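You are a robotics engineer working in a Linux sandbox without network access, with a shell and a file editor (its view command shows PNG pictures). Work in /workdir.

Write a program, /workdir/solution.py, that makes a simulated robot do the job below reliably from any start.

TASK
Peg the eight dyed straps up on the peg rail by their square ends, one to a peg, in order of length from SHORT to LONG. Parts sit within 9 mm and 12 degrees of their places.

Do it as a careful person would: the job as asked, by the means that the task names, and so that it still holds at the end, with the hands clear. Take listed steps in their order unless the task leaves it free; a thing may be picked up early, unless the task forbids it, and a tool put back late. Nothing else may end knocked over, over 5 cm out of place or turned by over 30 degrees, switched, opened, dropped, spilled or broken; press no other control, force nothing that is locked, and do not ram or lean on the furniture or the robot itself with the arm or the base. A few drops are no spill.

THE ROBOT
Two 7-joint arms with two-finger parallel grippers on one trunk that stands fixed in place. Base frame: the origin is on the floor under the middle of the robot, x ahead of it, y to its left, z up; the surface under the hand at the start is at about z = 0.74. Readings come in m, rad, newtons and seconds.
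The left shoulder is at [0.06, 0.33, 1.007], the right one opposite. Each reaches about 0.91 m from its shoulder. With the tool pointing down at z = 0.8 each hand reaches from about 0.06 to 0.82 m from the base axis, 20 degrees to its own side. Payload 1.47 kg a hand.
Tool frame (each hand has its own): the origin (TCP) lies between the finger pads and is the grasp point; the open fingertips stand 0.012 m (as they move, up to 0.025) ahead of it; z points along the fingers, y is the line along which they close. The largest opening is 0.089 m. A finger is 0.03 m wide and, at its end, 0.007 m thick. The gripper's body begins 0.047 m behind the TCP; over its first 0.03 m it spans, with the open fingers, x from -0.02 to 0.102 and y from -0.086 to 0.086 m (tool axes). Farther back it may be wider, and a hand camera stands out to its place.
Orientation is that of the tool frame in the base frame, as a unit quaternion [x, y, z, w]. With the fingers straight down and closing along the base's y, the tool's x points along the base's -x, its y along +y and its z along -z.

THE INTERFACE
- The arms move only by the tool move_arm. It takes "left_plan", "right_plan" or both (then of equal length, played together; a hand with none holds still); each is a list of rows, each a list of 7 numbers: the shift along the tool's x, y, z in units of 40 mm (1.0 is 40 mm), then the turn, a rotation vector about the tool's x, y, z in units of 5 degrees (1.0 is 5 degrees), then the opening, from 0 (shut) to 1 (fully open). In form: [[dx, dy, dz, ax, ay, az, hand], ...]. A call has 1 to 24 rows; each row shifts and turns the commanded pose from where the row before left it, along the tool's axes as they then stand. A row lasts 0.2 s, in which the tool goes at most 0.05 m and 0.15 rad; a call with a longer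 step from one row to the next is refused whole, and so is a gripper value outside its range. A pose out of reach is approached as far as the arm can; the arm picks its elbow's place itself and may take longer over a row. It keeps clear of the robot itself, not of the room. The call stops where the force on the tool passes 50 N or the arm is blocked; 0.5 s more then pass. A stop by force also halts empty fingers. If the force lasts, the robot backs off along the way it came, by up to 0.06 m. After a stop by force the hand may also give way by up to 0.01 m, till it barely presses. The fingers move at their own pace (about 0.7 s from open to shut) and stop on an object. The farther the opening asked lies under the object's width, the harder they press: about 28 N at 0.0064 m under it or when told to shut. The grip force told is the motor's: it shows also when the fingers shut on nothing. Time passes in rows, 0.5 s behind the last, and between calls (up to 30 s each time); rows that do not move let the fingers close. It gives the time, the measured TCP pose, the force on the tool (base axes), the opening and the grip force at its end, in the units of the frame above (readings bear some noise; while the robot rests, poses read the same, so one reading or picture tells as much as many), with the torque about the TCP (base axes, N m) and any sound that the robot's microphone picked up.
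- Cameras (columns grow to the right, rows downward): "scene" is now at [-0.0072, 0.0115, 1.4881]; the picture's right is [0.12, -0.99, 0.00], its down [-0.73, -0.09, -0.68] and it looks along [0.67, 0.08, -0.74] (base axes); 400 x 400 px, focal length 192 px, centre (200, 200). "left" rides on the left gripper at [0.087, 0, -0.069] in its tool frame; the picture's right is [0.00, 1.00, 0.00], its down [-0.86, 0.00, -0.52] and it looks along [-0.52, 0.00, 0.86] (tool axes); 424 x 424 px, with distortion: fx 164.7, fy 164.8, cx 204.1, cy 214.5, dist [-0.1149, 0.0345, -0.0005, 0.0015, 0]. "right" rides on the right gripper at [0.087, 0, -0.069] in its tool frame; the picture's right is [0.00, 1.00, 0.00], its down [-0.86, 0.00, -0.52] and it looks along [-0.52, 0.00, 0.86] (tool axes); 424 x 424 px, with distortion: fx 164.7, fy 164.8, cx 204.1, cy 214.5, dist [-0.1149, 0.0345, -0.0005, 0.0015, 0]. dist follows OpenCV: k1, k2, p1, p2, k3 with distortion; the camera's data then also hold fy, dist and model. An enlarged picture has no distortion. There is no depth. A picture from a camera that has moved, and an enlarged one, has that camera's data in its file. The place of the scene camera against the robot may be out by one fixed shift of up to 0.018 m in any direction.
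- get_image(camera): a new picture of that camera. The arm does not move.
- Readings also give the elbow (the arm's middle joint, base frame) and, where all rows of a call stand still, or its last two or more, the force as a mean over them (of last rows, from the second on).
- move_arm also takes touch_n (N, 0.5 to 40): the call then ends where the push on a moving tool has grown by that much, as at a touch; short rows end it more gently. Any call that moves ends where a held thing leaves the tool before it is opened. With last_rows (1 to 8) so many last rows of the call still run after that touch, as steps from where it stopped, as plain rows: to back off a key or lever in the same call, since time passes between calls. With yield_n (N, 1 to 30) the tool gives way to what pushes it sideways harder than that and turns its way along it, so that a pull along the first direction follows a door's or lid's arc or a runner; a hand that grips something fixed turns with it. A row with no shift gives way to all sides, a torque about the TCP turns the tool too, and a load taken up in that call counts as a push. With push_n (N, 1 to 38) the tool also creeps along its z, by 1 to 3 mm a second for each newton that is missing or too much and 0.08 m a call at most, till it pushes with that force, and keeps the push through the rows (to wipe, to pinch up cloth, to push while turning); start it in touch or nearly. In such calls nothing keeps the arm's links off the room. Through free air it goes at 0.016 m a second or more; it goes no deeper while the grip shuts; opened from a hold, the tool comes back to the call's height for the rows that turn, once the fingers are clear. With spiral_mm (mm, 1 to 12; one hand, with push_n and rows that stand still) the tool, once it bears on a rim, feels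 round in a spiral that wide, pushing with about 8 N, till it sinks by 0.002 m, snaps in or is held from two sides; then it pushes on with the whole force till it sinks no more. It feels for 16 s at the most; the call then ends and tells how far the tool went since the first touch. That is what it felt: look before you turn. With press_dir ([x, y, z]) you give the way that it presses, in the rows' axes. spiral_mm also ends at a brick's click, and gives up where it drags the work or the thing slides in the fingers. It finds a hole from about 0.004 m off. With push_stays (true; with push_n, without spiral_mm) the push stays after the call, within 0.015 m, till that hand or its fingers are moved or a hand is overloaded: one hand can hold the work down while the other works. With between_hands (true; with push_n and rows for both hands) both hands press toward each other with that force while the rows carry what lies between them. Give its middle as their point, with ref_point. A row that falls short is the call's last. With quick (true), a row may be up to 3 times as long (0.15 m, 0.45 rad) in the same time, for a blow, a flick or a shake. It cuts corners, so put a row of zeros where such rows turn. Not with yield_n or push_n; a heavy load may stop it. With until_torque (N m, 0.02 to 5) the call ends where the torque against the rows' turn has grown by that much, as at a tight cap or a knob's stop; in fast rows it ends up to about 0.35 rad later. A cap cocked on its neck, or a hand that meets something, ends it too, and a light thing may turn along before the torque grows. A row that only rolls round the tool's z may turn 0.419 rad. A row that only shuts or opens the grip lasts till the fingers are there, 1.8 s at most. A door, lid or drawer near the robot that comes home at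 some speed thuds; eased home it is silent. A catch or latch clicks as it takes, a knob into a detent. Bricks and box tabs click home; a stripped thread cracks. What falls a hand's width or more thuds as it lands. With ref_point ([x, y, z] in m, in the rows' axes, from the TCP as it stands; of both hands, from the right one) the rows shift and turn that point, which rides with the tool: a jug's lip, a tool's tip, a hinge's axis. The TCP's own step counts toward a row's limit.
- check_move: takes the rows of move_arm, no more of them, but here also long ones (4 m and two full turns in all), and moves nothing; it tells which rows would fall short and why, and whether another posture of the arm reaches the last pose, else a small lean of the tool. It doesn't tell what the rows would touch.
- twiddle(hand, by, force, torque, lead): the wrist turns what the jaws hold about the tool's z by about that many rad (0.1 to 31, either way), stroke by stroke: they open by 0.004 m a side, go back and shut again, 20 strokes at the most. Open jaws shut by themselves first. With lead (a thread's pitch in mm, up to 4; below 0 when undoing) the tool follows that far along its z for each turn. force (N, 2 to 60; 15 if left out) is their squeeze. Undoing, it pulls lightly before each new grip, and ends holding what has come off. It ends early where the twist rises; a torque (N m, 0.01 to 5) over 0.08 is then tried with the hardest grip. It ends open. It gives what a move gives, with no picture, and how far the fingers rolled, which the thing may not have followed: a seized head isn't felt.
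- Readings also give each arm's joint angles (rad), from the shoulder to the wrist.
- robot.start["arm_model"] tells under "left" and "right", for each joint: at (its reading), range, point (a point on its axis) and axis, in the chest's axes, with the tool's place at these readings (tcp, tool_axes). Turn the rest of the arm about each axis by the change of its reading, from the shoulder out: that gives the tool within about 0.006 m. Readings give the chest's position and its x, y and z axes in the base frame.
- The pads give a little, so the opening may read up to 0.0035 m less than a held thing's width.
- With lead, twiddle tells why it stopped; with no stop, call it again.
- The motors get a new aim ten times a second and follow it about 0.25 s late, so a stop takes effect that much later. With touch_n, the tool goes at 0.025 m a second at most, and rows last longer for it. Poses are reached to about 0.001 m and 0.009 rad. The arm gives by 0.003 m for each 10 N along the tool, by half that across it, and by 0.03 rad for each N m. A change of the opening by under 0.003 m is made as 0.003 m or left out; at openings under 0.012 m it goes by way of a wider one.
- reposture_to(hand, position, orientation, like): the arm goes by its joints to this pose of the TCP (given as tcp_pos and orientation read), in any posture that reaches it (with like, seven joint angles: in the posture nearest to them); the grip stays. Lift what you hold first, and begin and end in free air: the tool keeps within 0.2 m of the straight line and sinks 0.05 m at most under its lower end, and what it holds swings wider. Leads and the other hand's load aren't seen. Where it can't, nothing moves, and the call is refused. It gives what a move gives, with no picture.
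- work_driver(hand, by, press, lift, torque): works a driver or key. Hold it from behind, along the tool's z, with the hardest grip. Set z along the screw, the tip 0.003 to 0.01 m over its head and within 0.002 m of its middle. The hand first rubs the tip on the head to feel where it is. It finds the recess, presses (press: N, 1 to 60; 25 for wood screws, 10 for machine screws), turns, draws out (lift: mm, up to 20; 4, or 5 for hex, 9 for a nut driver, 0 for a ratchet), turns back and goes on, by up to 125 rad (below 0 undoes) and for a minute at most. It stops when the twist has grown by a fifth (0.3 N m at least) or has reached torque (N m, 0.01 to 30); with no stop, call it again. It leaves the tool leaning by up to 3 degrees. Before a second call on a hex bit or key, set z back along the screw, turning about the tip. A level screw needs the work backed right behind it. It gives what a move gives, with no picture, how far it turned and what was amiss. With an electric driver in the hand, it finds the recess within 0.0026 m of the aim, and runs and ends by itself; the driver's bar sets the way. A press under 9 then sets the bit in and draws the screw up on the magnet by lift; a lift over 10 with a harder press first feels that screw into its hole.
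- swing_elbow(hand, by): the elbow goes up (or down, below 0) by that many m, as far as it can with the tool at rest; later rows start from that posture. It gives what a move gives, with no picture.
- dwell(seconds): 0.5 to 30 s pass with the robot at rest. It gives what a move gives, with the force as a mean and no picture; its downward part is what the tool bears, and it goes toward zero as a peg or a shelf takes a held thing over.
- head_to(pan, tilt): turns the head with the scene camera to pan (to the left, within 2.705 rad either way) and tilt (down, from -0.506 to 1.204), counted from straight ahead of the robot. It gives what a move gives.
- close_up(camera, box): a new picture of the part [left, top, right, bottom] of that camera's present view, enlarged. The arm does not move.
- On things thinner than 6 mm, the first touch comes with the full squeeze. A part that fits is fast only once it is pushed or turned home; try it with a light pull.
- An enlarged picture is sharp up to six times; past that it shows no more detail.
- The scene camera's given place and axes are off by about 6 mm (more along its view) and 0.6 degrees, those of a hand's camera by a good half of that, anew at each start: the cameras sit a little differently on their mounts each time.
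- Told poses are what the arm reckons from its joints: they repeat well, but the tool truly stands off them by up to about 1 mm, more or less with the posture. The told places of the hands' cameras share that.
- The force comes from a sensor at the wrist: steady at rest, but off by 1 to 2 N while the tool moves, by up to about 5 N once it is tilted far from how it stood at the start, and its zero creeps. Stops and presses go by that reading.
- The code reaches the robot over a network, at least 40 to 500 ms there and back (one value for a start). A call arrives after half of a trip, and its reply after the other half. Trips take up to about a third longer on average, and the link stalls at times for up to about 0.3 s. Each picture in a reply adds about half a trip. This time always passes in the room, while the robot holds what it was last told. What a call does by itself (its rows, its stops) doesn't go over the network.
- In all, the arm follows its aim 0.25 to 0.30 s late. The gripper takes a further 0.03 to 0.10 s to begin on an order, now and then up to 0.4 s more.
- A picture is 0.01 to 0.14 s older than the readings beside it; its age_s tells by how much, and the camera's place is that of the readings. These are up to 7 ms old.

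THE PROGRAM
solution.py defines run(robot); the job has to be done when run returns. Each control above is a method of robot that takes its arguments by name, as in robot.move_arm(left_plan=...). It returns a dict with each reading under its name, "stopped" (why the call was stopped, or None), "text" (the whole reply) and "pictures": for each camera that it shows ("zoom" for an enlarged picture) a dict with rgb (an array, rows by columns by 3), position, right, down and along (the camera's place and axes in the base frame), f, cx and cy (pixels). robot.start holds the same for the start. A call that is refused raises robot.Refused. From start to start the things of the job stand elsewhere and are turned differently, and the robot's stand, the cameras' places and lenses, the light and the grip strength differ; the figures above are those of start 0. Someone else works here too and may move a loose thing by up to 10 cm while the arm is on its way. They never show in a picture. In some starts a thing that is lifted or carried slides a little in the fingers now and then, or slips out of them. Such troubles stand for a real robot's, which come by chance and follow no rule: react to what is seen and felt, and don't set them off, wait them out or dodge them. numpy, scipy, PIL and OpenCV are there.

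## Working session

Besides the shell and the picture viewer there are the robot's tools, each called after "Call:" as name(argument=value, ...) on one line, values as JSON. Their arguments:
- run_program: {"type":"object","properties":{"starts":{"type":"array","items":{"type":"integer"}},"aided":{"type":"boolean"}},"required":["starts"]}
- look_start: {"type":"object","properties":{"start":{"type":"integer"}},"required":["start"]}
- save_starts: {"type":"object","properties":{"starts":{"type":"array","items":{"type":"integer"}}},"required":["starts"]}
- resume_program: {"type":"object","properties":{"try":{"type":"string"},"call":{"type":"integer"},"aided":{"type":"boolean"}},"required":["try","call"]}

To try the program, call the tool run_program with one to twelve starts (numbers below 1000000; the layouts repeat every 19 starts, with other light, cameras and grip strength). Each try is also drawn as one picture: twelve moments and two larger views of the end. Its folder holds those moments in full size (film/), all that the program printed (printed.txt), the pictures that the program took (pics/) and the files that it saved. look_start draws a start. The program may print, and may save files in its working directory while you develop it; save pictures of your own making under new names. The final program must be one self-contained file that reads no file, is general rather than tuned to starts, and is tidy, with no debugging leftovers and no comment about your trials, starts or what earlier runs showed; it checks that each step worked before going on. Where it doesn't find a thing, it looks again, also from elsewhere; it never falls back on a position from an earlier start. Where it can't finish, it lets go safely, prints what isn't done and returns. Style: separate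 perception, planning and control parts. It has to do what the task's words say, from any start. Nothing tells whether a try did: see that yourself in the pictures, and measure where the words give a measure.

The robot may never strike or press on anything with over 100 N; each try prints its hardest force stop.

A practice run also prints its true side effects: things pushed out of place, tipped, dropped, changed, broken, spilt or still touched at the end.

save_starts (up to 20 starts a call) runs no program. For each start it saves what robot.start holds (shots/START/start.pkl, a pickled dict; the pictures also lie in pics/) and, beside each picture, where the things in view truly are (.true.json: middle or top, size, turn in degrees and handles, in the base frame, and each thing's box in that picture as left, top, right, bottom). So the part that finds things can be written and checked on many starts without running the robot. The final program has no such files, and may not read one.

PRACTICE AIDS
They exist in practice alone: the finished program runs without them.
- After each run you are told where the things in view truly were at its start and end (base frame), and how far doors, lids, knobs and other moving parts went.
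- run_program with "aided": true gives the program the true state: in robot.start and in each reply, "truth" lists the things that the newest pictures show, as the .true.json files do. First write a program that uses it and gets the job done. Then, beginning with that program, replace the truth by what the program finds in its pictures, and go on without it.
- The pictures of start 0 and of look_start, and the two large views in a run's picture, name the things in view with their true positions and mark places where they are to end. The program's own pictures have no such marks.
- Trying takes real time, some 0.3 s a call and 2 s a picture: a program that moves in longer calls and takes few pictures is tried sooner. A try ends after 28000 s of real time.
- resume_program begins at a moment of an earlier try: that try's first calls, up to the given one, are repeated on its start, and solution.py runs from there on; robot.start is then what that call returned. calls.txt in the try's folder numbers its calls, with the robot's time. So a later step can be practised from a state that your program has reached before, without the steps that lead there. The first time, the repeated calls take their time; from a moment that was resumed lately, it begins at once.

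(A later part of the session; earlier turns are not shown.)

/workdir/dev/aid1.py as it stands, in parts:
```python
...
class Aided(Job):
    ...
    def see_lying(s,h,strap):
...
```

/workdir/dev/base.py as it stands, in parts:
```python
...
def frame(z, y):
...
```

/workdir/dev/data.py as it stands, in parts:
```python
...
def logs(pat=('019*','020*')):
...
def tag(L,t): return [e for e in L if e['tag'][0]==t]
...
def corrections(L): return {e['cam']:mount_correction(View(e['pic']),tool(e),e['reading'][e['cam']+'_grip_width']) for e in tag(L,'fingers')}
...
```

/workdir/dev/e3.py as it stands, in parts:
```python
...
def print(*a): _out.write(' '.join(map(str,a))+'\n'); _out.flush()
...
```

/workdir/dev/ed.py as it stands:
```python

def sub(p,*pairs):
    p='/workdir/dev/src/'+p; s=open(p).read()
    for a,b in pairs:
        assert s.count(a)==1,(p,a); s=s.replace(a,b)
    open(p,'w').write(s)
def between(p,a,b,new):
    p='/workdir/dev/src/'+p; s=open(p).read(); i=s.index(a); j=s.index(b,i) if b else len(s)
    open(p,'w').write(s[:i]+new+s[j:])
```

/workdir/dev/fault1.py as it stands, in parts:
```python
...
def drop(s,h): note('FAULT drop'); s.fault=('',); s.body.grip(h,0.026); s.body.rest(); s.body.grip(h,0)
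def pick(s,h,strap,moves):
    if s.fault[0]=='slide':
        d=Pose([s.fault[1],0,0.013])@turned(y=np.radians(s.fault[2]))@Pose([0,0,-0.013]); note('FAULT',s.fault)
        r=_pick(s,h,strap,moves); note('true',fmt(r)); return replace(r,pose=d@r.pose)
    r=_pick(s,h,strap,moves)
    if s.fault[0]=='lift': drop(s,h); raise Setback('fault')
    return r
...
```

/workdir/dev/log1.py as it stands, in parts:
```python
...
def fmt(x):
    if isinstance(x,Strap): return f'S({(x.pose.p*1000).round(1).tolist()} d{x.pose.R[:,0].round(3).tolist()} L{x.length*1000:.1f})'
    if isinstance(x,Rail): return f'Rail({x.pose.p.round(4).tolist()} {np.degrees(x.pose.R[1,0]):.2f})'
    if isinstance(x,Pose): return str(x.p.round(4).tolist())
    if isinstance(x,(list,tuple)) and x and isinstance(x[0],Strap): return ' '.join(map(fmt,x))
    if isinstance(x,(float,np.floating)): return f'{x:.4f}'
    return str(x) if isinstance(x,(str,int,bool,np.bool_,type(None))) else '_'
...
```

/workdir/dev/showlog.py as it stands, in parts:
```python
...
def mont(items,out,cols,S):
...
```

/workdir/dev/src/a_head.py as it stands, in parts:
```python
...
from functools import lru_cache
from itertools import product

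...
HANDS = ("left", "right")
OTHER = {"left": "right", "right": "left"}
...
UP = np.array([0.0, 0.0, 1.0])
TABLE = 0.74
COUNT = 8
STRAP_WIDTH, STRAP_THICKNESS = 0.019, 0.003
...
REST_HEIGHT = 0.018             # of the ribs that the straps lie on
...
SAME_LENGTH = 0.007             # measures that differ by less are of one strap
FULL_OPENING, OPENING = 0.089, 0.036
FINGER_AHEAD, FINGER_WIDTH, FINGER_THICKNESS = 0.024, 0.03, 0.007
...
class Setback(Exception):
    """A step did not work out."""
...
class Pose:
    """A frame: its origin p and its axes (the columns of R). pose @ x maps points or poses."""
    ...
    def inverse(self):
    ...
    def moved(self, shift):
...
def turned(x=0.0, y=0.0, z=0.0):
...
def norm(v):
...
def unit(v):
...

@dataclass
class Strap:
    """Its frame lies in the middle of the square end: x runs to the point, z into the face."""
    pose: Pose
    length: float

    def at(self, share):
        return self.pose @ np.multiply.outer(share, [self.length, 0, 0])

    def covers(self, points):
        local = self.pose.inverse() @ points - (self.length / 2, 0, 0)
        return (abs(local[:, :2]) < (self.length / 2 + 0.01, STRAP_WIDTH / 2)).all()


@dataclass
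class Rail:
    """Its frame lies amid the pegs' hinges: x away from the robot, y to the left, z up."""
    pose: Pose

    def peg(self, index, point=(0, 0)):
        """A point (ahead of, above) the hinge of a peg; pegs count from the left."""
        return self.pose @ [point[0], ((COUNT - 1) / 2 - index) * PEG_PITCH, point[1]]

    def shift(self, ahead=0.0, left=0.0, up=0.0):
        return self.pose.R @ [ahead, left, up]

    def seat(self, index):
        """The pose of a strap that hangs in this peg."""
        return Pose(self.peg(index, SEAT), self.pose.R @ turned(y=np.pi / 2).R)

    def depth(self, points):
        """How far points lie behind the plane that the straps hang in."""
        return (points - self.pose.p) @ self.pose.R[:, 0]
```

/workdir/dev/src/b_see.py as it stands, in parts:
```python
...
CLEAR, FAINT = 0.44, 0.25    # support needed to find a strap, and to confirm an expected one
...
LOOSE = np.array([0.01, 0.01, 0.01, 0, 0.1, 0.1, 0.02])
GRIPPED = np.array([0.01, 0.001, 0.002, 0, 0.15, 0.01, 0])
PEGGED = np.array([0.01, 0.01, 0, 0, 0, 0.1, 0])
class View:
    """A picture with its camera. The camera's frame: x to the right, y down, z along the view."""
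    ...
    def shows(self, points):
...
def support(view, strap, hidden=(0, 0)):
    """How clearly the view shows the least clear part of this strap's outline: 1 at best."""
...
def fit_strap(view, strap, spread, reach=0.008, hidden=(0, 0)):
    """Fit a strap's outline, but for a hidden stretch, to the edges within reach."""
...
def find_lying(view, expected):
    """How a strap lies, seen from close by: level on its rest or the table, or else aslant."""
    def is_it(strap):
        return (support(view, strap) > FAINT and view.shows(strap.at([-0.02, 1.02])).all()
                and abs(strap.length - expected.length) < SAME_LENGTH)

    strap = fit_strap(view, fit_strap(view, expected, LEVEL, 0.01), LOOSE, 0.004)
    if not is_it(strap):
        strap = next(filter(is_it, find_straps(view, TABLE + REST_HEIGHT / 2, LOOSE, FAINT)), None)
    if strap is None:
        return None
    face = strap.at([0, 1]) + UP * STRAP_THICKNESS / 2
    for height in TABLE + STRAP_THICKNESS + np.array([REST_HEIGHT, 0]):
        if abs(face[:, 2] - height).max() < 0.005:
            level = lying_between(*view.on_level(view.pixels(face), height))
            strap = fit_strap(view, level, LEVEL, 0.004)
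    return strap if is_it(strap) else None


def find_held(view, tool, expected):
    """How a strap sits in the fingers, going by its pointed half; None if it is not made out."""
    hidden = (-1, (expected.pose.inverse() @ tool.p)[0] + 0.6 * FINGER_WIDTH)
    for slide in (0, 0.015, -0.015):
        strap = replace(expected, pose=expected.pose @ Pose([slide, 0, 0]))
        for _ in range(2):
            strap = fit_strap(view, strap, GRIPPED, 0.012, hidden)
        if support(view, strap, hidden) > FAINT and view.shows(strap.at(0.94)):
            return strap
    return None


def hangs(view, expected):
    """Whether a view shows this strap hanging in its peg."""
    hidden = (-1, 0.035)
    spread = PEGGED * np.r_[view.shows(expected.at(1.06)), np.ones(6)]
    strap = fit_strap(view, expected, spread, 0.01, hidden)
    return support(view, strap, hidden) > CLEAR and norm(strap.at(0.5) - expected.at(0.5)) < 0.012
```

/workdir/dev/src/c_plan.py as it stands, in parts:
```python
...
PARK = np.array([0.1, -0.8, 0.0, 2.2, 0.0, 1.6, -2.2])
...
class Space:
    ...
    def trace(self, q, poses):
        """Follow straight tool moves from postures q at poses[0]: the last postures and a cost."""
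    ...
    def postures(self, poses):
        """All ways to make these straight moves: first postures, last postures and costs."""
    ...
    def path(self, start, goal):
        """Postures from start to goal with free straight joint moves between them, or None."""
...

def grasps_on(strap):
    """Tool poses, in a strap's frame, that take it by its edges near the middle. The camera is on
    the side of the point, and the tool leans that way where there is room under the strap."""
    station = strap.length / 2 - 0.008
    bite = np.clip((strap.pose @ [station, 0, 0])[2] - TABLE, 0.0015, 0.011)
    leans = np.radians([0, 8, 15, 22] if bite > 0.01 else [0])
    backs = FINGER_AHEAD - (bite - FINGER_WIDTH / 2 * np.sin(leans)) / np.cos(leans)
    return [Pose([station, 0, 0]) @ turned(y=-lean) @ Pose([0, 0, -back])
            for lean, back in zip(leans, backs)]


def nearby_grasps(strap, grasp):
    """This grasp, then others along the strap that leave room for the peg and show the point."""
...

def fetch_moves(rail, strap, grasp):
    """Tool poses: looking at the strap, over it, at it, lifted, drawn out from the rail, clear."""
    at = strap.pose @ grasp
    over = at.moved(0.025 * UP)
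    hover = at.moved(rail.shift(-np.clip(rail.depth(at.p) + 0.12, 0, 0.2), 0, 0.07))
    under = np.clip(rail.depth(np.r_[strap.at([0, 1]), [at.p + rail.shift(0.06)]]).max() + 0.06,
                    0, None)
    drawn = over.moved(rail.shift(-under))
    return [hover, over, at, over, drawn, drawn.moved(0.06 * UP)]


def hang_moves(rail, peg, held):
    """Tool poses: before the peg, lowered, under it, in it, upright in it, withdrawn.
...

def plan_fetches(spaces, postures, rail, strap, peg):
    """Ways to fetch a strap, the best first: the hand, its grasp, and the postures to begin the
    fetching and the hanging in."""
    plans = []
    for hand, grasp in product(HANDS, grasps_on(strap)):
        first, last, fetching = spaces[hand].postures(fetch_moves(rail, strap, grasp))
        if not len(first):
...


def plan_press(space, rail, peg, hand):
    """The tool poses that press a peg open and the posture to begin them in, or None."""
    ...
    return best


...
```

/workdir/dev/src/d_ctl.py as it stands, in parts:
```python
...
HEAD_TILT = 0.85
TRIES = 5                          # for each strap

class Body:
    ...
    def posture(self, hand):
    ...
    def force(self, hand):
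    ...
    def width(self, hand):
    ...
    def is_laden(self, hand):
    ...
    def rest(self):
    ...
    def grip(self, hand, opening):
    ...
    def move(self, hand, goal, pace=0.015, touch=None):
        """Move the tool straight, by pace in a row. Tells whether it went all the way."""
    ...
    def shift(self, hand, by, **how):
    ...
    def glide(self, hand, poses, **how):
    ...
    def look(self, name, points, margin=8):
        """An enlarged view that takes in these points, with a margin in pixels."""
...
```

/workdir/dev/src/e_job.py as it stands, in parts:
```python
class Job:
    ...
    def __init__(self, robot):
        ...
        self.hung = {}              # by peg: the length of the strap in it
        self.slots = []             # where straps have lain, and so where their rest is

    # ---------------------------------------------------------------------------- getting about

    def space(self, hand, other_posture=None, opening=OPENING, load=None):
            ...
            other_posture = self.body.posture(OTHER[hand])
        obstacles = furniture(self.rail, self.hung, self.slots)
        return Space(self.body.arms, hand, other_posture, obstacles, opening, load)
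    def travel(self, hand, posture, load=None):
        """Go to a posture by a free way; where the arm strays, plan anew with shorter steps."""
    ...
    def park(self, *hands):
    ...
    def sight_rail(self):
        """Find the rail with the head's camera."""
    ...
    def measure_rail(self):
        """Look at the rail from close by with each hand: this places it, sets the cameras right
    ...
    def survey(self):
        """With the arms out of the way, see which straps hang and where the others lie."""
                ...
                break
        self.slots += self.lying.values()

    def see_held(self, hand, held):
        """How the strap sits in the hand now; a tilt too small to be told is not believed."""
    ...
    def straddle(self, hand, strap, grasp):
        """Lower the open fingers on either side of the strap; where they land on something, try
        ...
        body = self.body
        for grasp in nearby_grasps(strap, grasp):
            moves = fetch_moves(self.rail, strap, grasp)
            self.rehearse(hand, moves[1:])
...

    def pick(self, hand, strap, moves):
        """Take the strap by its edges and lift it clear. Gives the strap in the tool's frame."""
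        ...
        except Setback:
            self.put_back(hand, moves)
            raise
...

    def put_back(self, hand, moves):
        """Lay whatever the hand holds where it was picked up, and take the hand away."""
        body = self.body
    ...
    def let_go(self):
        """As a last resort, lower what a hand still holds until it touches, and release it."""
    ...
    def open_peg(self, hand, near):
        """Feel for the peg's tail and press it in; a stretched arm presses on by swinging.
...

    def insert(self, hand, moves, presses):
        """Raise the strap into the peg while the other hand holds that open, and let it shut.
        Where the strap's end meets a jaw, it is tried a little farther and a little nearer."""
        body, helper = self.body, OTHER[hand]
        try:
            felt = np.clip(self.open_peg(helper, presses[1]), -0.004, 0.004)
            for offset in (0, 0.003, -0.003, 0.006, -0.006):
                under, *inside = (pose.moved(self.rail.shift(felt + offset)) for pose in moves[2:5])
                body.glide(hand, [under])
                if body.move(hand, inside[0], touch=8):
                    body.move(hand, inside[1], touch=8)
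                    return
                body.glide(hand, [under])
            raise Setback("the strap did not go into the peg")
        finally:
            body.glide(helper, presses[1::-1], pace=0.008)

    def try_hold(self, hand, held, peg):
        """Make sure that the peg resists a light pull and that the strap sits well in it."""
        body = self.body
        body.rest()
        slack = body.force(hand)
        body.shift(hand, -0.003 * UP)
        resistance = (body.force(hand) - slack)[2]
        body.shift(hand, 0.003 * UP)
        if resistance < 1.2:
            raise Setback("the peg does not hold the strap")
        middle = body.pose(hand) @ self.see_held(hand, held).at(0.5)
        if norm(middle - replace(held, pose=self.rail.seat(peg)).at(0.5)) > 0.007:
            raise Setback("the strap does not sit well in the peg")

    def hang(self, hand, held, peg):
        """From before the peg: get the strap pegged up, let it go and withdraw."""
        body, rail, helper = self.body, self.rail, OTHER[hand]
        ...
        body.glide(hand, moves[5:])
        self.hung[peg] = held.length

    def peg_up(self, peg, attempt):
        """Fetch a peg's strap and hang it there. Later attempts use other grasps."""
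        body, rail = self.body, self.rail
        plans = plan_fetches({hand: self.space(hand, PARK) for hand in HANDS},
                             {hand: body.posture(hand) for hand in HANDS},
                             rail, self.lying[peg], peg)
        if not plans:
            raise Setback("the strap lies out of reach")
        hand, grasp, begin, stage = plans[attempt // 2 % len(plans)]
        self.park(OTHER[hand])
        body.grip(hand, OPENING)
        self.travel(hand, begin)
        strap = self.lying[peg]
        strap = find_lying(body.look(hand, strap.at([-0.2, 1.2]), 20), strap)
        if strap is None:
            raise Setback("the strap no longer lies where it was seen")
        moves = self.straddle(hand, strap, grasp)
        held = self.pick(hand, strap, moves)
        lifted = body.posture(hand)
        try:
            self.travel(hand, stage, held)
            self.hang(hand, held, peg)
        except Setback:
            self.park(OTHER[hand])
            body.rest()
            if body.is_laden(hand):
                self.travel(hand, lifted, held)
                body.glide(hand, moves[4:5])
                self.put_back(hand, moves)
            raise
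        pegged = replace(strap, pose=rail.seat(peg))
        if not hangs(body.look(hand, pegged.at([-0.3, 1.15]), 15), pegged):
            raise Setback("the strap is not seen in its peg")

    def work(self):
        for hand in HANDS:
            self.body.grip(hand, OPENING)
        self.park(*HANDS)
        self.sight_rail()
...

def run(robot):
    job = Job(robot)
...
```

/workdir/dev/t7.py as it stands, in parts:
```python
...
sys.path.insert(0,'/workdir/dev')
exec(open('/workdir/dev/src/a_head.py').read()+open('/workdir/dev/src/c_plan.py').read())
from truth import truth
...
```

Call:
run_program(starts=[3110,1008,105000])

```text
start 3110: the program ran to its end; ended at 550 s after 366 calls; force stops 0; side effects: none; picture: runs/028_start3110/film.png
truly, at the start (base frame, m): black dyed short strap middle [0.622, -0.02, 0.759], turned -92.0 degrees; brown dyed short strap middle [0.628, 0.188, 0.759], turned -92.0 degrees; black dyed short strap middle [0.619, -0.124, 0.759], turned -92.0 degrees; beige dyed short strap middle [0.625, 0.084, 0.759], turned -92.0 degrees; brown dyed short strap middle [0.63, 0.24, 0.759], turned -92.0 degrees; black dyed short strap middle [0.62, -0.072, 0.759], turned -92.0 degrees; red dyed short strap middle [0.626, 0.136, 0.759], turned -92.0 degrees; black dyed short strap middle [0.623, 0.032, 0.759], turned -92.0 degrees; third rail peg jaw middle [0.725, 0.14, 1.022], turned to -0.0 degrees (shut 0.0, open 27.0); second rail peg jaw middle [0.725, 0.2, 1.022], turned to -0.0 degrees (shut 0.0, open 27.0); fourth rail peg jaw middle [0.725, 0.08, 1.022], turned to -0.0 degrees (shut 0.0, open 27.0); seventh rail peg jaw middle [0.725, -0.1, 1.022], turned to -0.0 degrees (shut 0.0, open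 27.0); eighth rail peg jaw middle [0.725, -0.16, 1.022], turned to -0.0 degrees (shut 0.0, open 27.0); first rail peg jaw middle [0.725, 0.26, 1.022], turned to -0.0 degrees (shut 0.0, open 27.0); sixth rail peg jaw middle [0.725, -0.04, 1.022], turned to -0.0 degrees (shut 0.0, open 27.0); fifth rail peg jaw middle [0.725, 0.02, 1.022], turned to -0.0 degrees (shut 0.0, open 27.0)
truly, at the end (base frame, m): black dyed short strap middle [0.729, 0.261, 0.956], turned -90.0 degrees; brown dyed short strap middle [0.729, 0.201, 0.95], turned -90.0 degrees; black dyed short strap middle [0.729, 0.14, 0.943], turned -90.0 degrees; beige dyed short strap middle [0.782, 0.006, 0.741], turned -67.0 degrees; brown dyed short strap middle [0.729, 0.02, 0.926], turned -90.0 degrees; black dyed short strap middle [0.78, -0.041, 0.741], turned -91.0 degrees; red dyed short strap middle [0.729, -0.1, 0.91], turned -90.0 degrees; black dyed short strap middle [0.729, -0.158, 0.904], turned -90.0 degrees; first rail peg jaw middle [0.725, 0.26, 1.022], turned to 4.7 degrees (shut 0.0, open 27.0); second rail peg jaw middle [0.725, 0.2, 1.022], turned to 5.4 degrees (shut 0.0, open 27.0); eighth rail peg jaw middle [0.725, -0.16, 1.022], turned to 5.2 degrees (shut 0.0, open 27.0)
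truly, parts that move: third rail peg jaw turns from 0 (shut) to 27 (open) degrees: -0 at the start, -0 to 16.9 on the way, 4.8 at the end; second rail peg jaw turns from 0 (shut) to 27 (open) degrees: -0 at the start, -0 to 22.1 on the way, 5.4 at the end; fourth rail peg jaw turns from 0 (shut) to 27 (open) degrees: -0 at the start, -0 to -0 on the way, -0 at the end; seventh rail peg jaw turns from 0 (shut) to 27 (open) degrees: -0 at the start, -0 to 18.4 on the way, 4.8 at the end; eighth rail peg jaw turns from 0 (shut) to 27 (open) degrees: -0 at the start, -0 to 21.4 on the way, 5.2 at the end; first rail peg jaw turns from 0 (shut) to 27 (open) degrees: -0 at the start, -0 to 18 on the way, 4.7 at the end; sixth rail peg jaw turns from 0 (shut) to 27 (open) degrees: -0 at the start, -0 to -0 on the way, -0 at the end; fifth rail peg jaw turns from 0 (shut) to 27 (open) degrees: -0 at the start, -0 to 16.3 on the way, 4.7 at the end
Peg 2: fault; looking again.
Peg 4: fault; looking again.
Peg 4: the strap lies out of reach; looking again.
Peg 4: the strap lies out of reach; looking again.
Peg 4: the strap lies out of reach; looking again.
Peg 4: the strap lies out of reach; looking again.
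Peg 6: the strap is not between the fingers; looking again.
Peg 6: the strap lies out of reach; looking again.
Peg 6: the strap lies out of reach; looking again.
Peg 6: the strap lies out of reach; looking again.
Peg 6: the strap lies out of reach; looking again.
Not done: no strap hangs in pegs [4, 6], counted from the left.

start 1008: the program ran to its end; ended at 623 s after 421 calls; force stops 0; side effects: none; picture: runs/028_start1008/film.png
truly, at the start (base frame, m): black dyed short strap middle [0.53, -0.182, 0.759], turned -79.0 degrees; brown dyed short strap middle [0.491, 0.023, 0.759], turned -79.0 degrees; black dyed short strap middle [0.55, -0.284, 0.759], turned -79.0 degrees; beige dyed short strap middle [0.511, -0.08, 0.759], turned -79.0 degrees; brown dyed short strap middle [0.481, 0.074, 0.759], turned -79.0 degrees; black dyed short strap middle [0.54, -0.233, 0.759], turned -79.0 degrees; red dyed short strap middle [0.501, -0.029, 0.759], turned -79.0 degrees; black dyed short strap middle [0.52, -0.131, 0.759], turned -79.0 degrees; sixth rail peg jaw middle [0.675, -0.19, 1.022], turned to -0.0 degrees (shut 0.0, open 27.0); first rail peg jaw middle [0.675, 0.11, 1.022], turned to -0.0 degrees (shut 0.0, open 27.0); seventh rail peg jaw middle [0.675, -0.25, 1.022], turned to -0.0 degrees (shut 0.0, open 27.0); second rail peg jaw middle [0.675, 0.05, 1.022], turned to -0.0 degrees (shut 0.0, open 27.0); fifth rail peg jaw middle [0.675, -0.13, 1.022], turned to -0.0 degrees (shut 0.0, open 27.0); eighth rail peg jaw middle [0.675, -0.31, 1.022], turned to -0.0 degrees (shut 0.0, open 27.0); third rail peg jaw middle [0.675, -0.01, 1.022], turned to -0.0 degrees (shut 0.0, open 27.0); fourth rail peg jaw middle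 [0.675, -0.07, 1.022], turned to -0.0 degrees (shut 0.0, open 27.0)
truly, at the end (base frame, m): black dyed short strap middle [0.679, 0.109, 0.958], turned -90.0 degrees; brown dyed short strap middle [0.679, 0.05, 0.951], turned -90.0 degrees; black dyed short strap middle [0.765, -0.022, 0.741], turned 117.0 degrees; beige dyed short strap middle [0.617, -0.023, 0.741], turned -43.0 degrees; brown dyed short strap middle [0.679, -0.132, 0.924], turned -90.0 degrees; black dyed short strap middle [0.715, -0.193, 0.741], turned -92.0 degrees; red dyed short strap middle [0.679, -0.25, 0.911], turned -90.0 degrees; black dyed short strap middle [0.679, -0.31, 0.908], turned -90.0 degrees; eighth rail peg jaw middle [0.675, -0.31, 1.022], turned to 4.7 degrees (shut 0.0, open 27.0); seventh rail peg jaw middle [0.674, -0.25, 1.023], turned to 6.5 degrees (shut 0.0, open 27.0); sixth rail peg jaw middle [0.675, -0.19, 1.022], turned to -0.0 degrees (shut 0.0, open 27.0); fifth rail peg jaw middle [0.675, -0.13, 1.022], turned to 4.9 degrees (shut 0.0, open 27.0); first rail peg jaw middle [0.675, 0.11, 1.022], turned to 5.4 degrees (shut 0.0, open 27.0); fourth rail peg jaw middle [0.675, -0.07, 1.022], turned to -0.0 degrees (shut 0.0, open 27.0)
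truly, parts that move: sixth rail peg jaw turns from 0 (shut) to 27 (open) degrees: -0 at the start, -0 to -0 on the way, -0 at the end; first rail peg jaw turns from 0 (shut) to 27 (open) degrees: -0 at the start, -0 to 22.1 on the way, 5.4 at the end; seventh rail peg jaw turns from 0 (shut) to 27 (open) degrees: -0 at the start, -0 to 21.7 on the way, 6.5 at the end; second rail peg jaw turns from 0 (shut) to 27 (open) degrees: -0 at the start, -0 to 20.6 on the way, 5.4 at the end; fifth rail peg jaw turns from 0 (shut) to 27 (open) degrees: -0 at the start, -0 to 18.5 on the way, 4.9 at the end; eighth rail peg jaw turns from 0 (shut) to 27 (open) degrees: -0 at the start, -0 to 17.7 on the way, 4.7 at the end; third rail peg jaw turns from 0 (shut) to 27 (open) degrees: -0 at the start, -0 to 18.3 on the way, -0 at the end; fourth rail peg jaw turns from 0 (shut) to 27 (open) degrees: -0 at the start, -0 to -0 on the way, -0 at the end
Peg 2: fault; looking again.
Peg 3: the strap is not seen in its peg; looking again.
Peg 3: the strap lies out of reach; looking again.
Peg 3: the strap lies out of reach; looking again.
Peg 3: the strap lies out of reach; looking again.
Peg 3: the strap lies out of reach; looking again.
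Peg 4: fault; looking again.
Peg 4: the strap no longer lies where it was seen; looking again.
Peg 4: the strap no longer lies where it was seen; looking again.
Peg 4: the strap no longer lies where it was seen; looking again.
Peg 4: no room for the left arm; looking again.
Peg 6: the strap is not between the fingers; looking again.
Peg 6: the strap lies out of reach; looking again.
Peg 6: the strap lies out of reach; looking again.
Peg 6: the strap lies out of reach; looking again.
Peg 6: the strap lies out of reach; looking again.
Not done: no strap hangs in pegs [3, 4, 6], counted from the left.

start 105000: the program ran to its end; ended at 1023 s after 550 calls; force stops 0; side effects: none; picture: runs/028_start105000/film.png
truly, at the start (base frame, m): black dyed short strap middle [0.431, -0.03, 0.759], turned -101.0 degrees; brown dyed short strap middle [0.471, 0.174, 0.759], turned -101.0 degrees; black dyed short strap middle [0.41, -0.132, 0.759], turned -101.0 degrees; beige dyed short strap middle [0.451, 0.072, 0.759], turned -101.0 degrees; brown dyed short strap middle [0.481, 0.225, 0.759], turned -101.0 degrees; black dyed short strap middle [0.42, -0.081, 0.759], turned -101.0 degrees; red dyed short strap middle [0.461, 0.123, 0.759], turned -101.0 degrees; black dyed short strap middle [0.441, 0.021, 0.759], turned -101.0 degrees; seventh rail peg jaw middle [0.625, -0.1, 1.022], turned to -0.0 degrees (shut 0.0, open 27.0); eighth rail peg jaw middle [0.625, -0.16, 1.022], turned to -0.0 degrees (shut 0.0, open 27.0); sixth rail peg jaw middle [0.625, -0.04, 1.022], turned to -0.0 degrees (shut 0.0, open 27.0); fifth rail peg jaw middle [0.625, 0.02, 1.022], turned to -0.0 degrees (shut 0.0, open 27.0); second rail peg jaw middle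 [0.625, 0.2, 1.022], turned to -0.0 degrees (shut 0.0, open 27.0); first rail peg jaw middle [0.625, 0.26, 1.022], turned to -0.0 degrees (shut 0.0, open 27.0); third rail peg jaw middle [0.625, 0.14, 1.022], turned to -0.0 degrees (shut 0.0, open 27.0); fourth rail peg jaw middle [0.625, 0.08, 1.022], turned to -0.0 degrees (shut 0.0, open 27.0)
truly, at the end (base frame, m): black dyed short strap middle [0.629, 0.257, 0.956], turned -90.0 degrees; brown dyed short strap middle [0.629, 0.199, 0.948], turned -90.0 degrees; black dyed short strap middle [0.629, 0.139, 0.942], turned -90.0 degrees; beige dyed short strap middle [0.571, 0.05, 0.741], turned -121.0 degrees; brown dyed short strap middle [0.629, 0.018, 0.927], turned -90.0 degrees; black dyed short strap middle [0.52, 0.035, 0.755], turned 67.0 degrees; red dyed short strap middle [0.629, -0.102, 0.913], turned -90.0 degrees; black dyed short strap middle [0.629, -0.159, 0.905], turned -90.0 degrees; first rail peg jaw middle [0.625, 0.26, 1.022], turned to 5.2 degrees (shut 0.0, open 27.0); second rail peg jaw middle [0.625, 0.2, 1.022], turned to 4.7 degrees (shut 0.0, open 27.0); eighth rail peg jaw middle [0.625, -0.16, 1.022], turned to 5.2 degrees (shut 0.0, open 27.0); third rail peg jaw middle [0.625, 0.14, 1.022], turned to 4.7 degrees (shut 0.0, open 27.0); seventh rail peg jaw middle [0.625, -0.1, 1.022], turned to 5.3 degrees (shut 0.0, open 27.0); fourth rail peg jaw middle [0.625, 0.08, 1.022], turned to -0.0 degrees (shut 0.0, open 27.0); sixth rail peg jaw middle [0.625, -0.04, 1.022], turned to -0.0 degrees (shut 0.0, open 27.0); fifth rail peg jaw middle [0.625, 0.02, 1.022], turned to 5.4 degrees (shut 0.0, open 27.0)
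truly, parts that move: seventh rail peg jaw turns from 0 (shut) to 27 (open) degrees: -0 at the start, -0 to 19.5 on the way, 5.3 at the end; eighth rail peg jaw turns from 0 (shut) to 27 (open) degrees: -0 at the start, -0 to 21.1 on the way, 5.2 at the end; sixth rail peg jaw turns from 0 (shut) to 27 (open) degrees: -0 at the start, -0 to 15.9 on the way, -0 at the end; fifth rail peg jaw turns from 0 (shut) to 27 (open) degrees: -0 at the start, -0 to 19.7 on the way, 5.4 at the end; second rail peg jaw turns from 0 (shut) to 27 (open) degrees: -0 at the start, -0 to 17.7 on the way, 4.7 at the end; first rail peg jaw turns from 0 (shut) to 27 (open) degrees: -0 at the start, -0 to 20.9 on the way, 5.2 at the end; third rail peg jaw turns from 0 (shut) to 27 (open) degrees: -0 at the start, -0 to 18.7 on the way, 4.7 at the end; fourth rail peg jaw turns from 0 (shut) to 27 (open) degrees: -0 at the start, -0 to -0 on the way, -0 at the end
Peg 2: fault; looking again.
Peg 4: fault; looking again.
Peg 4: the strap no longer lies where it was seen; looking again.
Peg 4: no room for the fingers beside the strap; looking again.
Peg 4: no room for the fingers beside the strap; looking again.
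Peg 4: the strap no longer lies where it was seen; looking again.
Peg 6: the strap is not between the fingers; looking again.
Peg 6: no room for the left arm; looking again.
Peg 6: the strap no longer lies where it was seen; looking again.
Peg 6: no room for the right arm; looking again.
Peg 6: the peg does not hold the strap; looking again.
Not done: no strap hangs in pegs [4, 6], counted from the left.
```

```bash
cd /workdir; f() { awk "/===== peg_up _ $2/,/$3/" runs/028_start$1/trace.txt | grep -vE '^pic|repo' | sed -E 's/ -> /→/; s/, /,/g' | cut -c1-165; }; f 1008 '2 0' 'SETBACK' | tail -22; python3 - <<'E'
import sys,re; sys.path.insert(0,'dev')
from data import *
D=dict(logs(['028*'])); it=[]
for s in ('1008','105000'):
    last=None
    for l in open(f'runs/028_start{s}/trace.txt'):
        if l.startswith('pic'): last=int(l.split()[1])
        if l.startswith('SETBACK peg_up') and not re.search('fault|reach|between',l):
            if 'its peg' in l: it.append((D[s][last-1]['pic']['rgb'],'before'))
            it.append((D[s][last]['pic']['rgb'],f'{s} {last} {D[s][last]["tag"][0]} '+l[15:50]))
mont(it,'/tmp/m.png',7,280)
E
```

```text
> see_held right S([-61.9,-0.4,23.5] d[0.983,-0.002,-0.185] L139.5)→S([-61.9,-0.4,23.5] d[0.983,-0.002,-0.185] L139.5)
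t200.2 move r [0.6564,-0.0102,0.9225] F [0.3,0.5,0.0] w 0.0189  
t201.6 move l [0.6404,-0.0019,1.0687] F [0.4,0.1,-0.3] w 0.0  
t203.5 move l [0.6484,-0.0021,1.0688] F [-0.6,0.0,0.4] w 0.0  stopped in row 6 (left hand): the force on the tool changed by as much as was asked; the commanded pose
t204.8 move l [0.6602,-0.0022,1.0703] F [-9.0,2.8,2.0] w 0.0  
> open_peg left [0.6397,-0.002,1.0688]→0.0000
t206.5 move r [0.6567,-0.0099,0.9222] F [0.3,0.5,0.2] w 0.0189  
t208.0 move r [0.6563,-0.0096,0.9293] F [-0.3,0.9,-4.7] w 0.0189  stopped in row 2 (right hand): the force on the tool changed by as much as was asked; the commanded
t208.9 move r [0.6565,-0.0096,0.923] F [-0.1,0.7,0.1] w 0.0189  
t209.7 move r [0.6591,-0.0092,0.9232] F [0.1,0.7,0.2] w 0.0189  
t211.5 move r [0.661,-0.0101,0.9457] F [2.6,1.4,-7.2] w 0.0189  
t212.6 move r [0.6682,-0.0098,0.9428] F [-0.6,1.4,-14.7] w 0.0189  
t214.1 move l [0.6361,-0.0018,1.0705] F [0.6,-0.2,0.6] w 0.0  
t216.3 move l [0.5861,0.0143,1.093] F [0.4,-0.2,0.2] w 0.0  
t218.3 move r [0.6689,-0.0101,0.9425] F [-1.6,1.7,-10.8] w 0.0189  
t219.4 move r [0.6685,-0.0102,0.9426] F [-1.4,1.8,-14.3] w 0.0189  
> find_held [0.6685,-0.0102,0.9426] S([681.0,-10.5,1007.6] d[-0.012,-0.003,-1.0] L139.5)→S([687.2,-10.5,1006.9] d[-0.06,-0.001,-0.998] L139.5)
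> see_held right S([-61.9,-0.4,23.5] d[0.983,-0.002,-0.185] L139.5)→S([-61.9,-0.4,23.5] d[0.983,-0.002,-0.185] L139.5)
t221.6 move r [0.6688,-0.0099,0.9433] F [0.3,0.9,0.1] w 0.0356  
t223.3 move r [0.6079,-0.0101,0.9625] F [0.2,0.4,-0.1] w 0.0356  
> hangs S([679.2,-10.1,1012.7] d[0.0,-0.0,-1.0] L139.5)→False
SETBACK peg_up the strap is not seen in its peg
```

View /tmp/m.png

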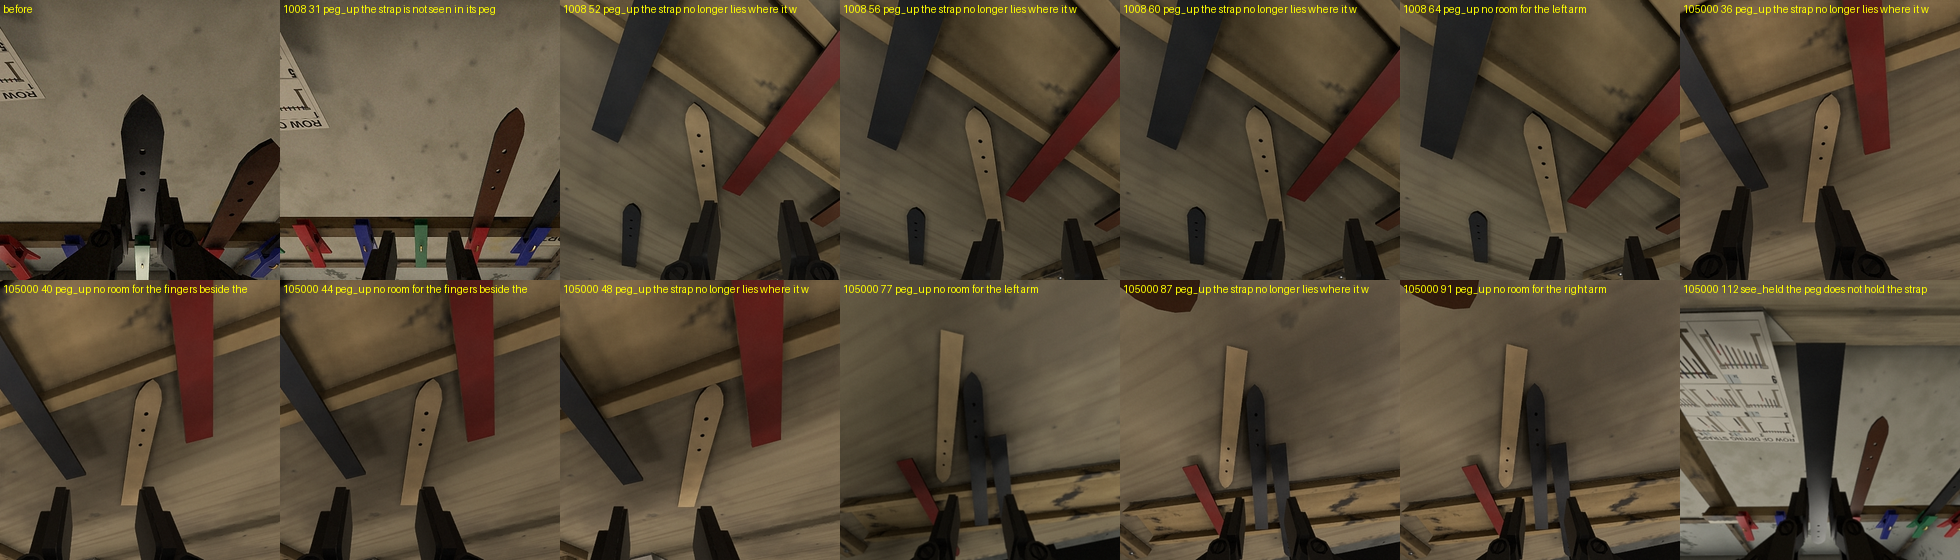

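```bash
cd /workdir; grep -A3 '> find_lying' runs/028_start105000/trace.txt | grep -B3 -A0 -E 'w 0.03.* $' | grep -E 'find_ly' | sed -n '6,8p' | cut -c1-170; cd dev; python3 - <<'E'
from ed import *
between('b_see.py','def find_held','def hangs','''def find_held(view, tool, expected, least):
    """How a strap sits in the fingers, or None if it is not made out. Its tilt is told well only
    where the square end shows; changes too small to be told are not believed."""
    past_fingers = (expected.pose.inverse() @ tool.p)[0] + 0.6 * FINGER_WIDTH
    for slide in (0, 0.015, -0.015):
        strap = expected.slid(slide)
        for _ in range(2):
            strap = fit_strap(view, strap, GRIPPED, 0.012, (-1, past_fingers))
        if support(view, strap, (-1, past_fingers)) > least and view.shows(strap.at(0.94)):
            break
    else:
        return None
    whole, doubt = fit_strap(view, strap, GRIPPED, 0.016, (1e-4, past_fingers)), 0.008
    if support(view, whole, (1e-4, past_fingers)) > FAINT:
        strap, doubt = whole, 0.0035
    slide, _, tilt = expected.pose.inverse() @ strap.pose.p
    return strap if abs(tilt) > doubt else expected.slid(slide if abs(slide) > 0.003 else 0)


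''')
sub('b_see.py',("[0.01, 0.001, 0.002, 0, 0.15","[0.01, 0.001, 0.0005, 0, 0.15"),
("if abs(face[:, 2] - height).max() < 0.005:","if abs(np.maximum(face[:, 2], TABLE) - height).max() < 0.005:"))
sub('a_head.py',('''    def covers(''','''    def slid(self, along):
        return replace(self, pose=self.pose @ Pose([along, 0, 0]))

    def covers('''))
between('c_plan.py','def grasps_on','def fetch_moves','''@dataclass
class Grasp:
    """A hold on a strap's edges, so far from its square end. The tool leans toward the point (or
    away, if below 0), and has its camera on the point's side unless reversed."""
    station: float
    lean: float
    reverse: bool = False

    def on(self, strap):
        """The tool's pose in the strap's frame, with the fingertips as deep as the table lets."""
        bite = np.clip((strap.pose @ [self.station, 0, 0])[2] - TABLE, 0.0015, 0.011)
        reach = (bite - FINGER_WIDTH / 2 * abs(np.sin(self.lean))) / np.cos(self.lean)
        return (Pose([self.station, 0, 0]) @ turned(y=-self.lean) @ turned(z=np.pi * self.reverse)
                @ Pose([0, 0, reach - FINGER_AHEAD]))

    def nearby(self, strap):
        """Others along the strap that leave room for the peg and keep the point in view."""
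        stations = self.station + np.array([-0.018, 0.018, -0.036, 0.036])
        return [replace(self, station=station) for station in stations
                if station > 0.042 and 0.04 < strap.length - station < 0.12]


@dataclass
class Carry:
    """A way to move a strap, with the postures to begin fetching it and delivering it in."""
    cost: float
    hand: str
    grasp: Grasp
    to_peg: bool
    fetching: np.ndarray
    delivering: np.ndarray


def centred(held):
    """A strap, in the tool's frame, once the closing fingers have set it straight between them."""
    along, across = unit(held.pose.R[:, 0] * (1, 0, 1)), (0, np.sign(held.pose.R[1, 1]), 0)
    axes = np.column_stack([along, across, np.cross(along, across)])
    return replace(held, pose=Pose(held.pose.p * (1, 0, 1), axes))


''')
between('c_plan.py','def plan_fetches','def plan_press','''def plan_carries(spaces, postures, rail, strap, peg, slot):
    """Ways to carry a strap, the best first: to its peg, then, for one that lies awkwardly, back
    to its slot on the rest."""
    def carries(grasps, to_peg):
        for hand, grasp in product(HANDS, grasps):
            tool = grasp.on(strap)
            first, last, cost = spaces[hand].postures(fetch_moves(rail, strap, tool))
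            if not len(first):
                continue
            stage, _, delivery = spaces[hand].postures(
                hang_moves(rail, peg, replace(strap, pose=tool.inverse())) if to_peg
                else fetch_moves(rail, slot, tool)[::-1])
            cost += 0.15 * norm(first - postures[hand]) + 2 * abs(grasp.lean)
            cost = cost[:, None] + delivery + 0.5 * norm(last[:, None] - stage)
            if cost.size:
                i, j = np.unravel_index(cost.argmin(), cost.shape)
                yield Carry(cost[i, j], hand, grasp, to_peg, first[i], stage[j])

    middle, raised = strap.length / 2 - 0.008, strap.at(0.5)[2] > TABLE + REST_HEIGHT / 2
    grasps = [Grasp(middle, lean) for lean in np.radians([0, 8, 15, 22] if raised else [0])]
    yield from sorted(carries(grasps, True), key=lambda carry: carry.cost)
    near_end, toward = (strap.length - 0.035, 1) if strap.pose.R[0, 0] < 0 else (0.02, -1)
    grasps = product((middle, near_end), toward * np.radians([0, 15, 30, 50]), (False, True))
    yield from sorted(carries([Grasp(*how) for how in grasps], False), key=lambda carry: carry.cost)


''')
sub('c_plan.py',("def fetch_moves(rail, strap, grasp):","def fetch_moves(rail, strap, tool):"),("at = strap.pose @ grasp","at = strap.pose @ tool"))
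sub('a_head.py',("import product","import islice, product"))
sub('d_ctl.py',("TRIES = 5 ","TRIES = 8 "))
sub('e_job.py',
("self.slots = []             # where straps have lain, and so where their rest is","self.slots = {}             # by peg: where its strap lay at first"),
("self.hung, self.slots)","self.hung, [*self.slots.values(), *self.lying.values()])"),
("self.slots += self.lying.values()","self.slots = self.lying | self.slots"),
('''        for grasp in nearby_grasps(strap, grasp):
            moves = fetch_moves(self.rail, strap, grasp)''','''        for choice in [grasp] + grasp.nearby(strap):
            moves = fetch_moves(self.rail, strap, choice.on(strap))'''))
between('e_job.py','    def see_held','    # ---------','''    def see_lying(self, hand, expected):
        """How a strap lies, from close by; if need be, looking between wide open fingers."""
        body = self.body
        strap = find_lying(body.look(hand, expected.at([-0.2, 1.2]), 20), expected)
        if strap is None:
            body.grip(hand, FULL_OPENING)
            strap = find_lying(body.look(hand, expected.at([-0.4, 1.4]), 40), expected)
            body.grip(hand, OPENING)
        if strap is None:
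            raise Setback("the strap no longer lies where it was seen")
        return strap

    def see_held(self, hand, held, least=CLEAR):
        """How the strap sits in the hand now, in the tool's frame."""
        tool = self.body.pose(hand)
        expected = replace(held, pose=tool @ held.pose)
        view = self.body.look(hand, expected.at([-0.15, 1.15]), 15)
        seen = find_held(view, tool, expected, least) if self.body.is_laden(hand) else None
        if seen is None:
            raise Setback("the strap is not seen in the hand")
        return replace(held, pose=tool.inverse() @ seen.pose)

''')
between('e_job.py','    def pick(','    def put_back','''    def pick(self, carry, strap, moves):
        """Take the strap by its edges and lift it clear. Gives the strap in the tool's frame."""
        body, hand = self.body, carry.hand
        try:
            body.grip(hand, 0)
            if abs(body.width(hand) - STRAP_WIDTH) > 0.004:
                raise Setback("the fingers missed the strap's edges")
            held = centred(replace(strap, pose=body.pose(hand).inverse() @ strap.pose))
            seen = self.see_held(hand, held, FAINT) if carry.to_peg else held
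            if norm(seen.at(0.5) - held.at(0.5)) > SAME_LENGTH:
                raise Setback("the strap no longer lies where it was seen")
            body.glide(hand, moves[3:])
        except Setback:
            self.put_down(hand, moves)
            raise
        return held

''')
sub('e_job.py',('''    def put_back(self, hand, moves):
        """Lay whatever the hand holds where it was picked up, and take the hand away."""''','''    def put_down(self, hand, moves):
        """Fetch backward: lay down whatever the hand holds, and take the hand away."""'''))
between('e_job.py','    def insert(','    def hang(','''    def insert(self, hand, moves, presses):
        """Raise the strap into the peg while the other hand holds that open, and let it shut.
        Where the strap's end meets a jaw, it is tried a little nearer and a little farther."""
        body, helper = self.body, OTHER[hand]
        try:
            felt = np.clip(self.open_peg(helper, presses[1]), -0.004, 0.004)
            for offset in (0, -0.004, 0.004, -0.008, 0.008):
                under, *inside = (pose.moved(self.rail.shift(felt + offset)) for pose in moves[2:5])
                body.glide(hand, [under])
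                free = body.force(hand)[2]
                if all(body.move(hand, pose, touch=6) and body.force(hand)[2] > free - 2.5
                       for pose in inside):
                    return
                body.glide(hand, [under])
            raise Setback("the strap did not go into the peg")
        finally:
            body.glide(helper, presses[1::-1], pace=0.008)

    def try_hold(self, hand, held, peg):
        """Make sure that the peg resists a light pull and that the strap sits well in it."""
        body = self.body
        body.rest()
        slack = body.force(hand)
        body.shift(hand, -0.003 * UP)
        resistance = (body.force(hand) - slack)[2]
        body.shift(hand, 0.003 * UP)
        if resistance < 1.2:
            raise Setback("the peg does not hold the strap")
        middle = body.pose(hand) @ self.see_held(hand, held).at(0.5)
        if norm(middle - replace(held, pose=self.rail.seat(peg)).at(0.5)) > 0.007:
            raise Setback("the strap does not sit well in the peg")

''')
between('e_job.py','        self.hung[peg] = held.length','def run(','''        self.hung[peg] = held.length
        del self.lying[peg]
        pegged = replace(held, pose=rail.seat(peg))
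        if not hangs(body.look(hand, pegged.at([-0.3, 1.15]), 15), pegged):
            raise Setback("the strap is not seen in its peg")

    def approach(self, peg, attempt):
        """Bring a hand to a peg's strap, planning anew if that turns out to lie otherwise. Later
        attempts take later plans."""
        body = self.body
        for _ in range(3):
            expected = self.lying[peg]
            carries = plan_carries({hand: self.space(hand, PARK) for hand in HANDS},
                                   {hand: body.posture(hand) for hand in HANDS},
                                   self.rail, expected, peg, self.slots[peg])
            carries = list(islice(carries, attempt // 2 + 1))
            if not carries:
                raise Setback("the strap lies out of reach")
            carry = carries[-1]
            self.park(OTHER[carry.hand])
            body.grip(carry.hand, OPENING)
            self.travel(carry.hand, carry.fetching)
            self.lying[peg] = self.see_lying(carry.hand, expected)
            if norm(self.lying[peg].at([0, 1]) - expected.at([0, 1])).max() < 0.012:
                break
        return carry

    def bring(self, peg, attempt):
        """Fetch a peg's strap, and hang it up or lay it ready for that. If that goes wrong, the
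        strap is laid where it was taken."""
        carry = self.approach(peg, attempt)
        body, hand = self.body, carry.hand
        moves = self.straddle(hand, self.lying[peg], carry.grasp)
        held = self.pick(carry, self.lying[peg], moves)
        lifted = body.posture(hand)
        try:
            self.travel(hand, carry.delivering, held)
            if carry.to_peg:
                self.hang(hand, held, peg)
            else:
                laying = fetch_moves(self.rail, self.slots[peg], held.pose.inverse())
                body.glide(hand, laying[4:5])
                self.put_down(hand, laying)
                self.lying[peg] = self.slots[peg]
        except Setback:
            self.park(OTHER[hand])
            body.rest()
            if body.is_laden(hand):
                self.travel(hand, lifted, held)
                body.glide(hand, moves[4:5])
                self.put_down(hand, moves)
            raise

    def work(self):
        """The whole job. A strap that keeps giving trouble is left until the others hang."""
        for hand in HANDS:
            self.body.grip(hand, OPENING)
        self.park(*HANDS)
        self.sight_rail()
        self.measure_rail()
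        self.survey()
        attempts = [0] * COUNT
        while waiting := [peg for peg in self.pegs if peg in self.lying and attempts[peg] < TRIES]:
            peg = min(waiting, key=lambda peg: attempts[peg] // (TRIES // 2))
            try:
                self.bring(peg, attempts[peg])
                look_again = len(waiting) == 1
            except Setback as setback:
                print(f"Peg {peg + 1}: {setback}; looking again.")
                self.let_go()
                look_again = True
            attempts[peg] += 1
            if look_again:
                self.survey()


''')
s=open('log1.py').read().replace('peg_up','bring').replace('put_back','put_down').replace("    if isinstance(x,Rail)","    if isinstance(x,Carry): return f'{x.hand} {x.grasp.station:.3f} {np.degrees(x.grasp.lean):.0f} rev={x.grasp.reverse} peg={x.to_peg}'\n    if isinstance(x,Rail)").replace("open_peg put_down","open_peg approach put_down"); open('log1.py','w').write(s)
s=open('fault1.py').read().replace('peg_up','bring').replace("def pick(s,h,strap,moves):","def pick(s,c,strap,moves):\n    h=c.hand").replace("_pick(s,h,","_pick(s,c,"); open('fault1.py','w').write(s)
s=open('an.sh').read().replace('peg_up','bring'); open('an.sh','w').write(s)
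E
cat > p14.py <<'E'
from data import *
rng=np.random.default_rng(0); R=[]
for s,L in logs():
    C=corrections(L)
    for e in tag(L,sys.argv[1]):
        _,Ln,p,Rm=e['tag']; T=tool(e); v=View(e['pic'],C[e['cam']]); nom=Strap(T@Pose(p,Rm),Ln); st=Ln/2-0.008
        g=Strap(nom.pose@Pose([st+rng.uniform(-0.015,0.015),0,0])@turned(y=rng.uniform(-0.2,0.2))@Pose([-st,0,0]),Ln); r=[]
        for x in (nom,g):
            x=find_held(v,T,x,FAINT if sys.argv[1]=='gripped' else CLEAR); r+=[np.nan]*2 if x is None else list(1000*(nom.pose.inverse()@x.pose.p)[::2])
        R.append(r)
r=np.array(R); print(sys.argv[1],np.isnan(r).sum(0),(abs(r)>0.01).sum(0),(abs(r)>4).sum(0),np.nanmax(abs(r),0))
E
export OMP_NUM_THREADS=1; (python3 p14.py held; python3 p14.py gripped) & (python3 p14.py under; python3 p14.py clamped); wait
python3 - <<'E'
import re,glob,numpy as np
R=[]
for f in glob.glob('/workdir/runs/02[56]*/trace.txt'):
    L=open(f).read().split('\n')
    for i,l in enumerate(L):
        if l.startswith('> open_peg'):
            F=[np.array(eval(re.search(r'F (\[.*?\])',x).group(1))) for x in L[i+1:i+8]]
            R.append([*(F[1]-F[0]),*(F[2]-F[0]),F[5][2]-F[6][2],F[5][2]-F[0][2]])
R=np.array(R); print(len(R),R.min(0),R.max(0))
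E
cd ..; (cat dev/src/[a-e]_*.py dev/log1.py dev/fault1.py; echo "FAULTS={0:('slide',0.008,5),1:('lift',),2:('slide',-0.02,7),3:('mid',),4:('slide',0.005,-4),5:('stage',),6:('slide',0,12),7:('slide',0.012,-3)}") > solution.py
```

```text
> find_lying S([624.7, 8.6, 759.5] d[-0.856, 0.518, 0.0] L155.4) -> None
> find_lying S([624.7, 8.6, 759.5] d[-0.856, 0.518, 0.0] L155.4) -> S([636.3, 12.6, 741.5] d[-0.858, 0.513, 0.0] L153.8)
> find_lying S([624.7, 8.6, 759.5] d[-0.856, 0.518, 0.0] L155.4) -> S([636.3, 12.2, 741.5] d[-0.858, 0.514, 0.0] L154.3)
under [0 0 0 0] [ 1  1 80 79] [0 1 0 3] [ 2.9  13.84  2.73 13.76]
held [0 0 0 0] [ 4  4 80 79] [0 4 0 9] [ 3.84 13.74  3.59 13.63]
gripped [0 0 0 0] [ 0  0 84 83] [0 0 1 3] [ 0.    0.   18.38  6.88]
clamped [0 0 0 0] [44 45 80 80] [ 0 41  0 49] [ 3.62 14.82  3.66 14.69]
104 [-1.2 -0.6 -0.8 -3.2 -0.8 -0.8  0.8  1.3] [1.5 0.6 0.4 0.6 0.5 0.9 5.  5. ]
```

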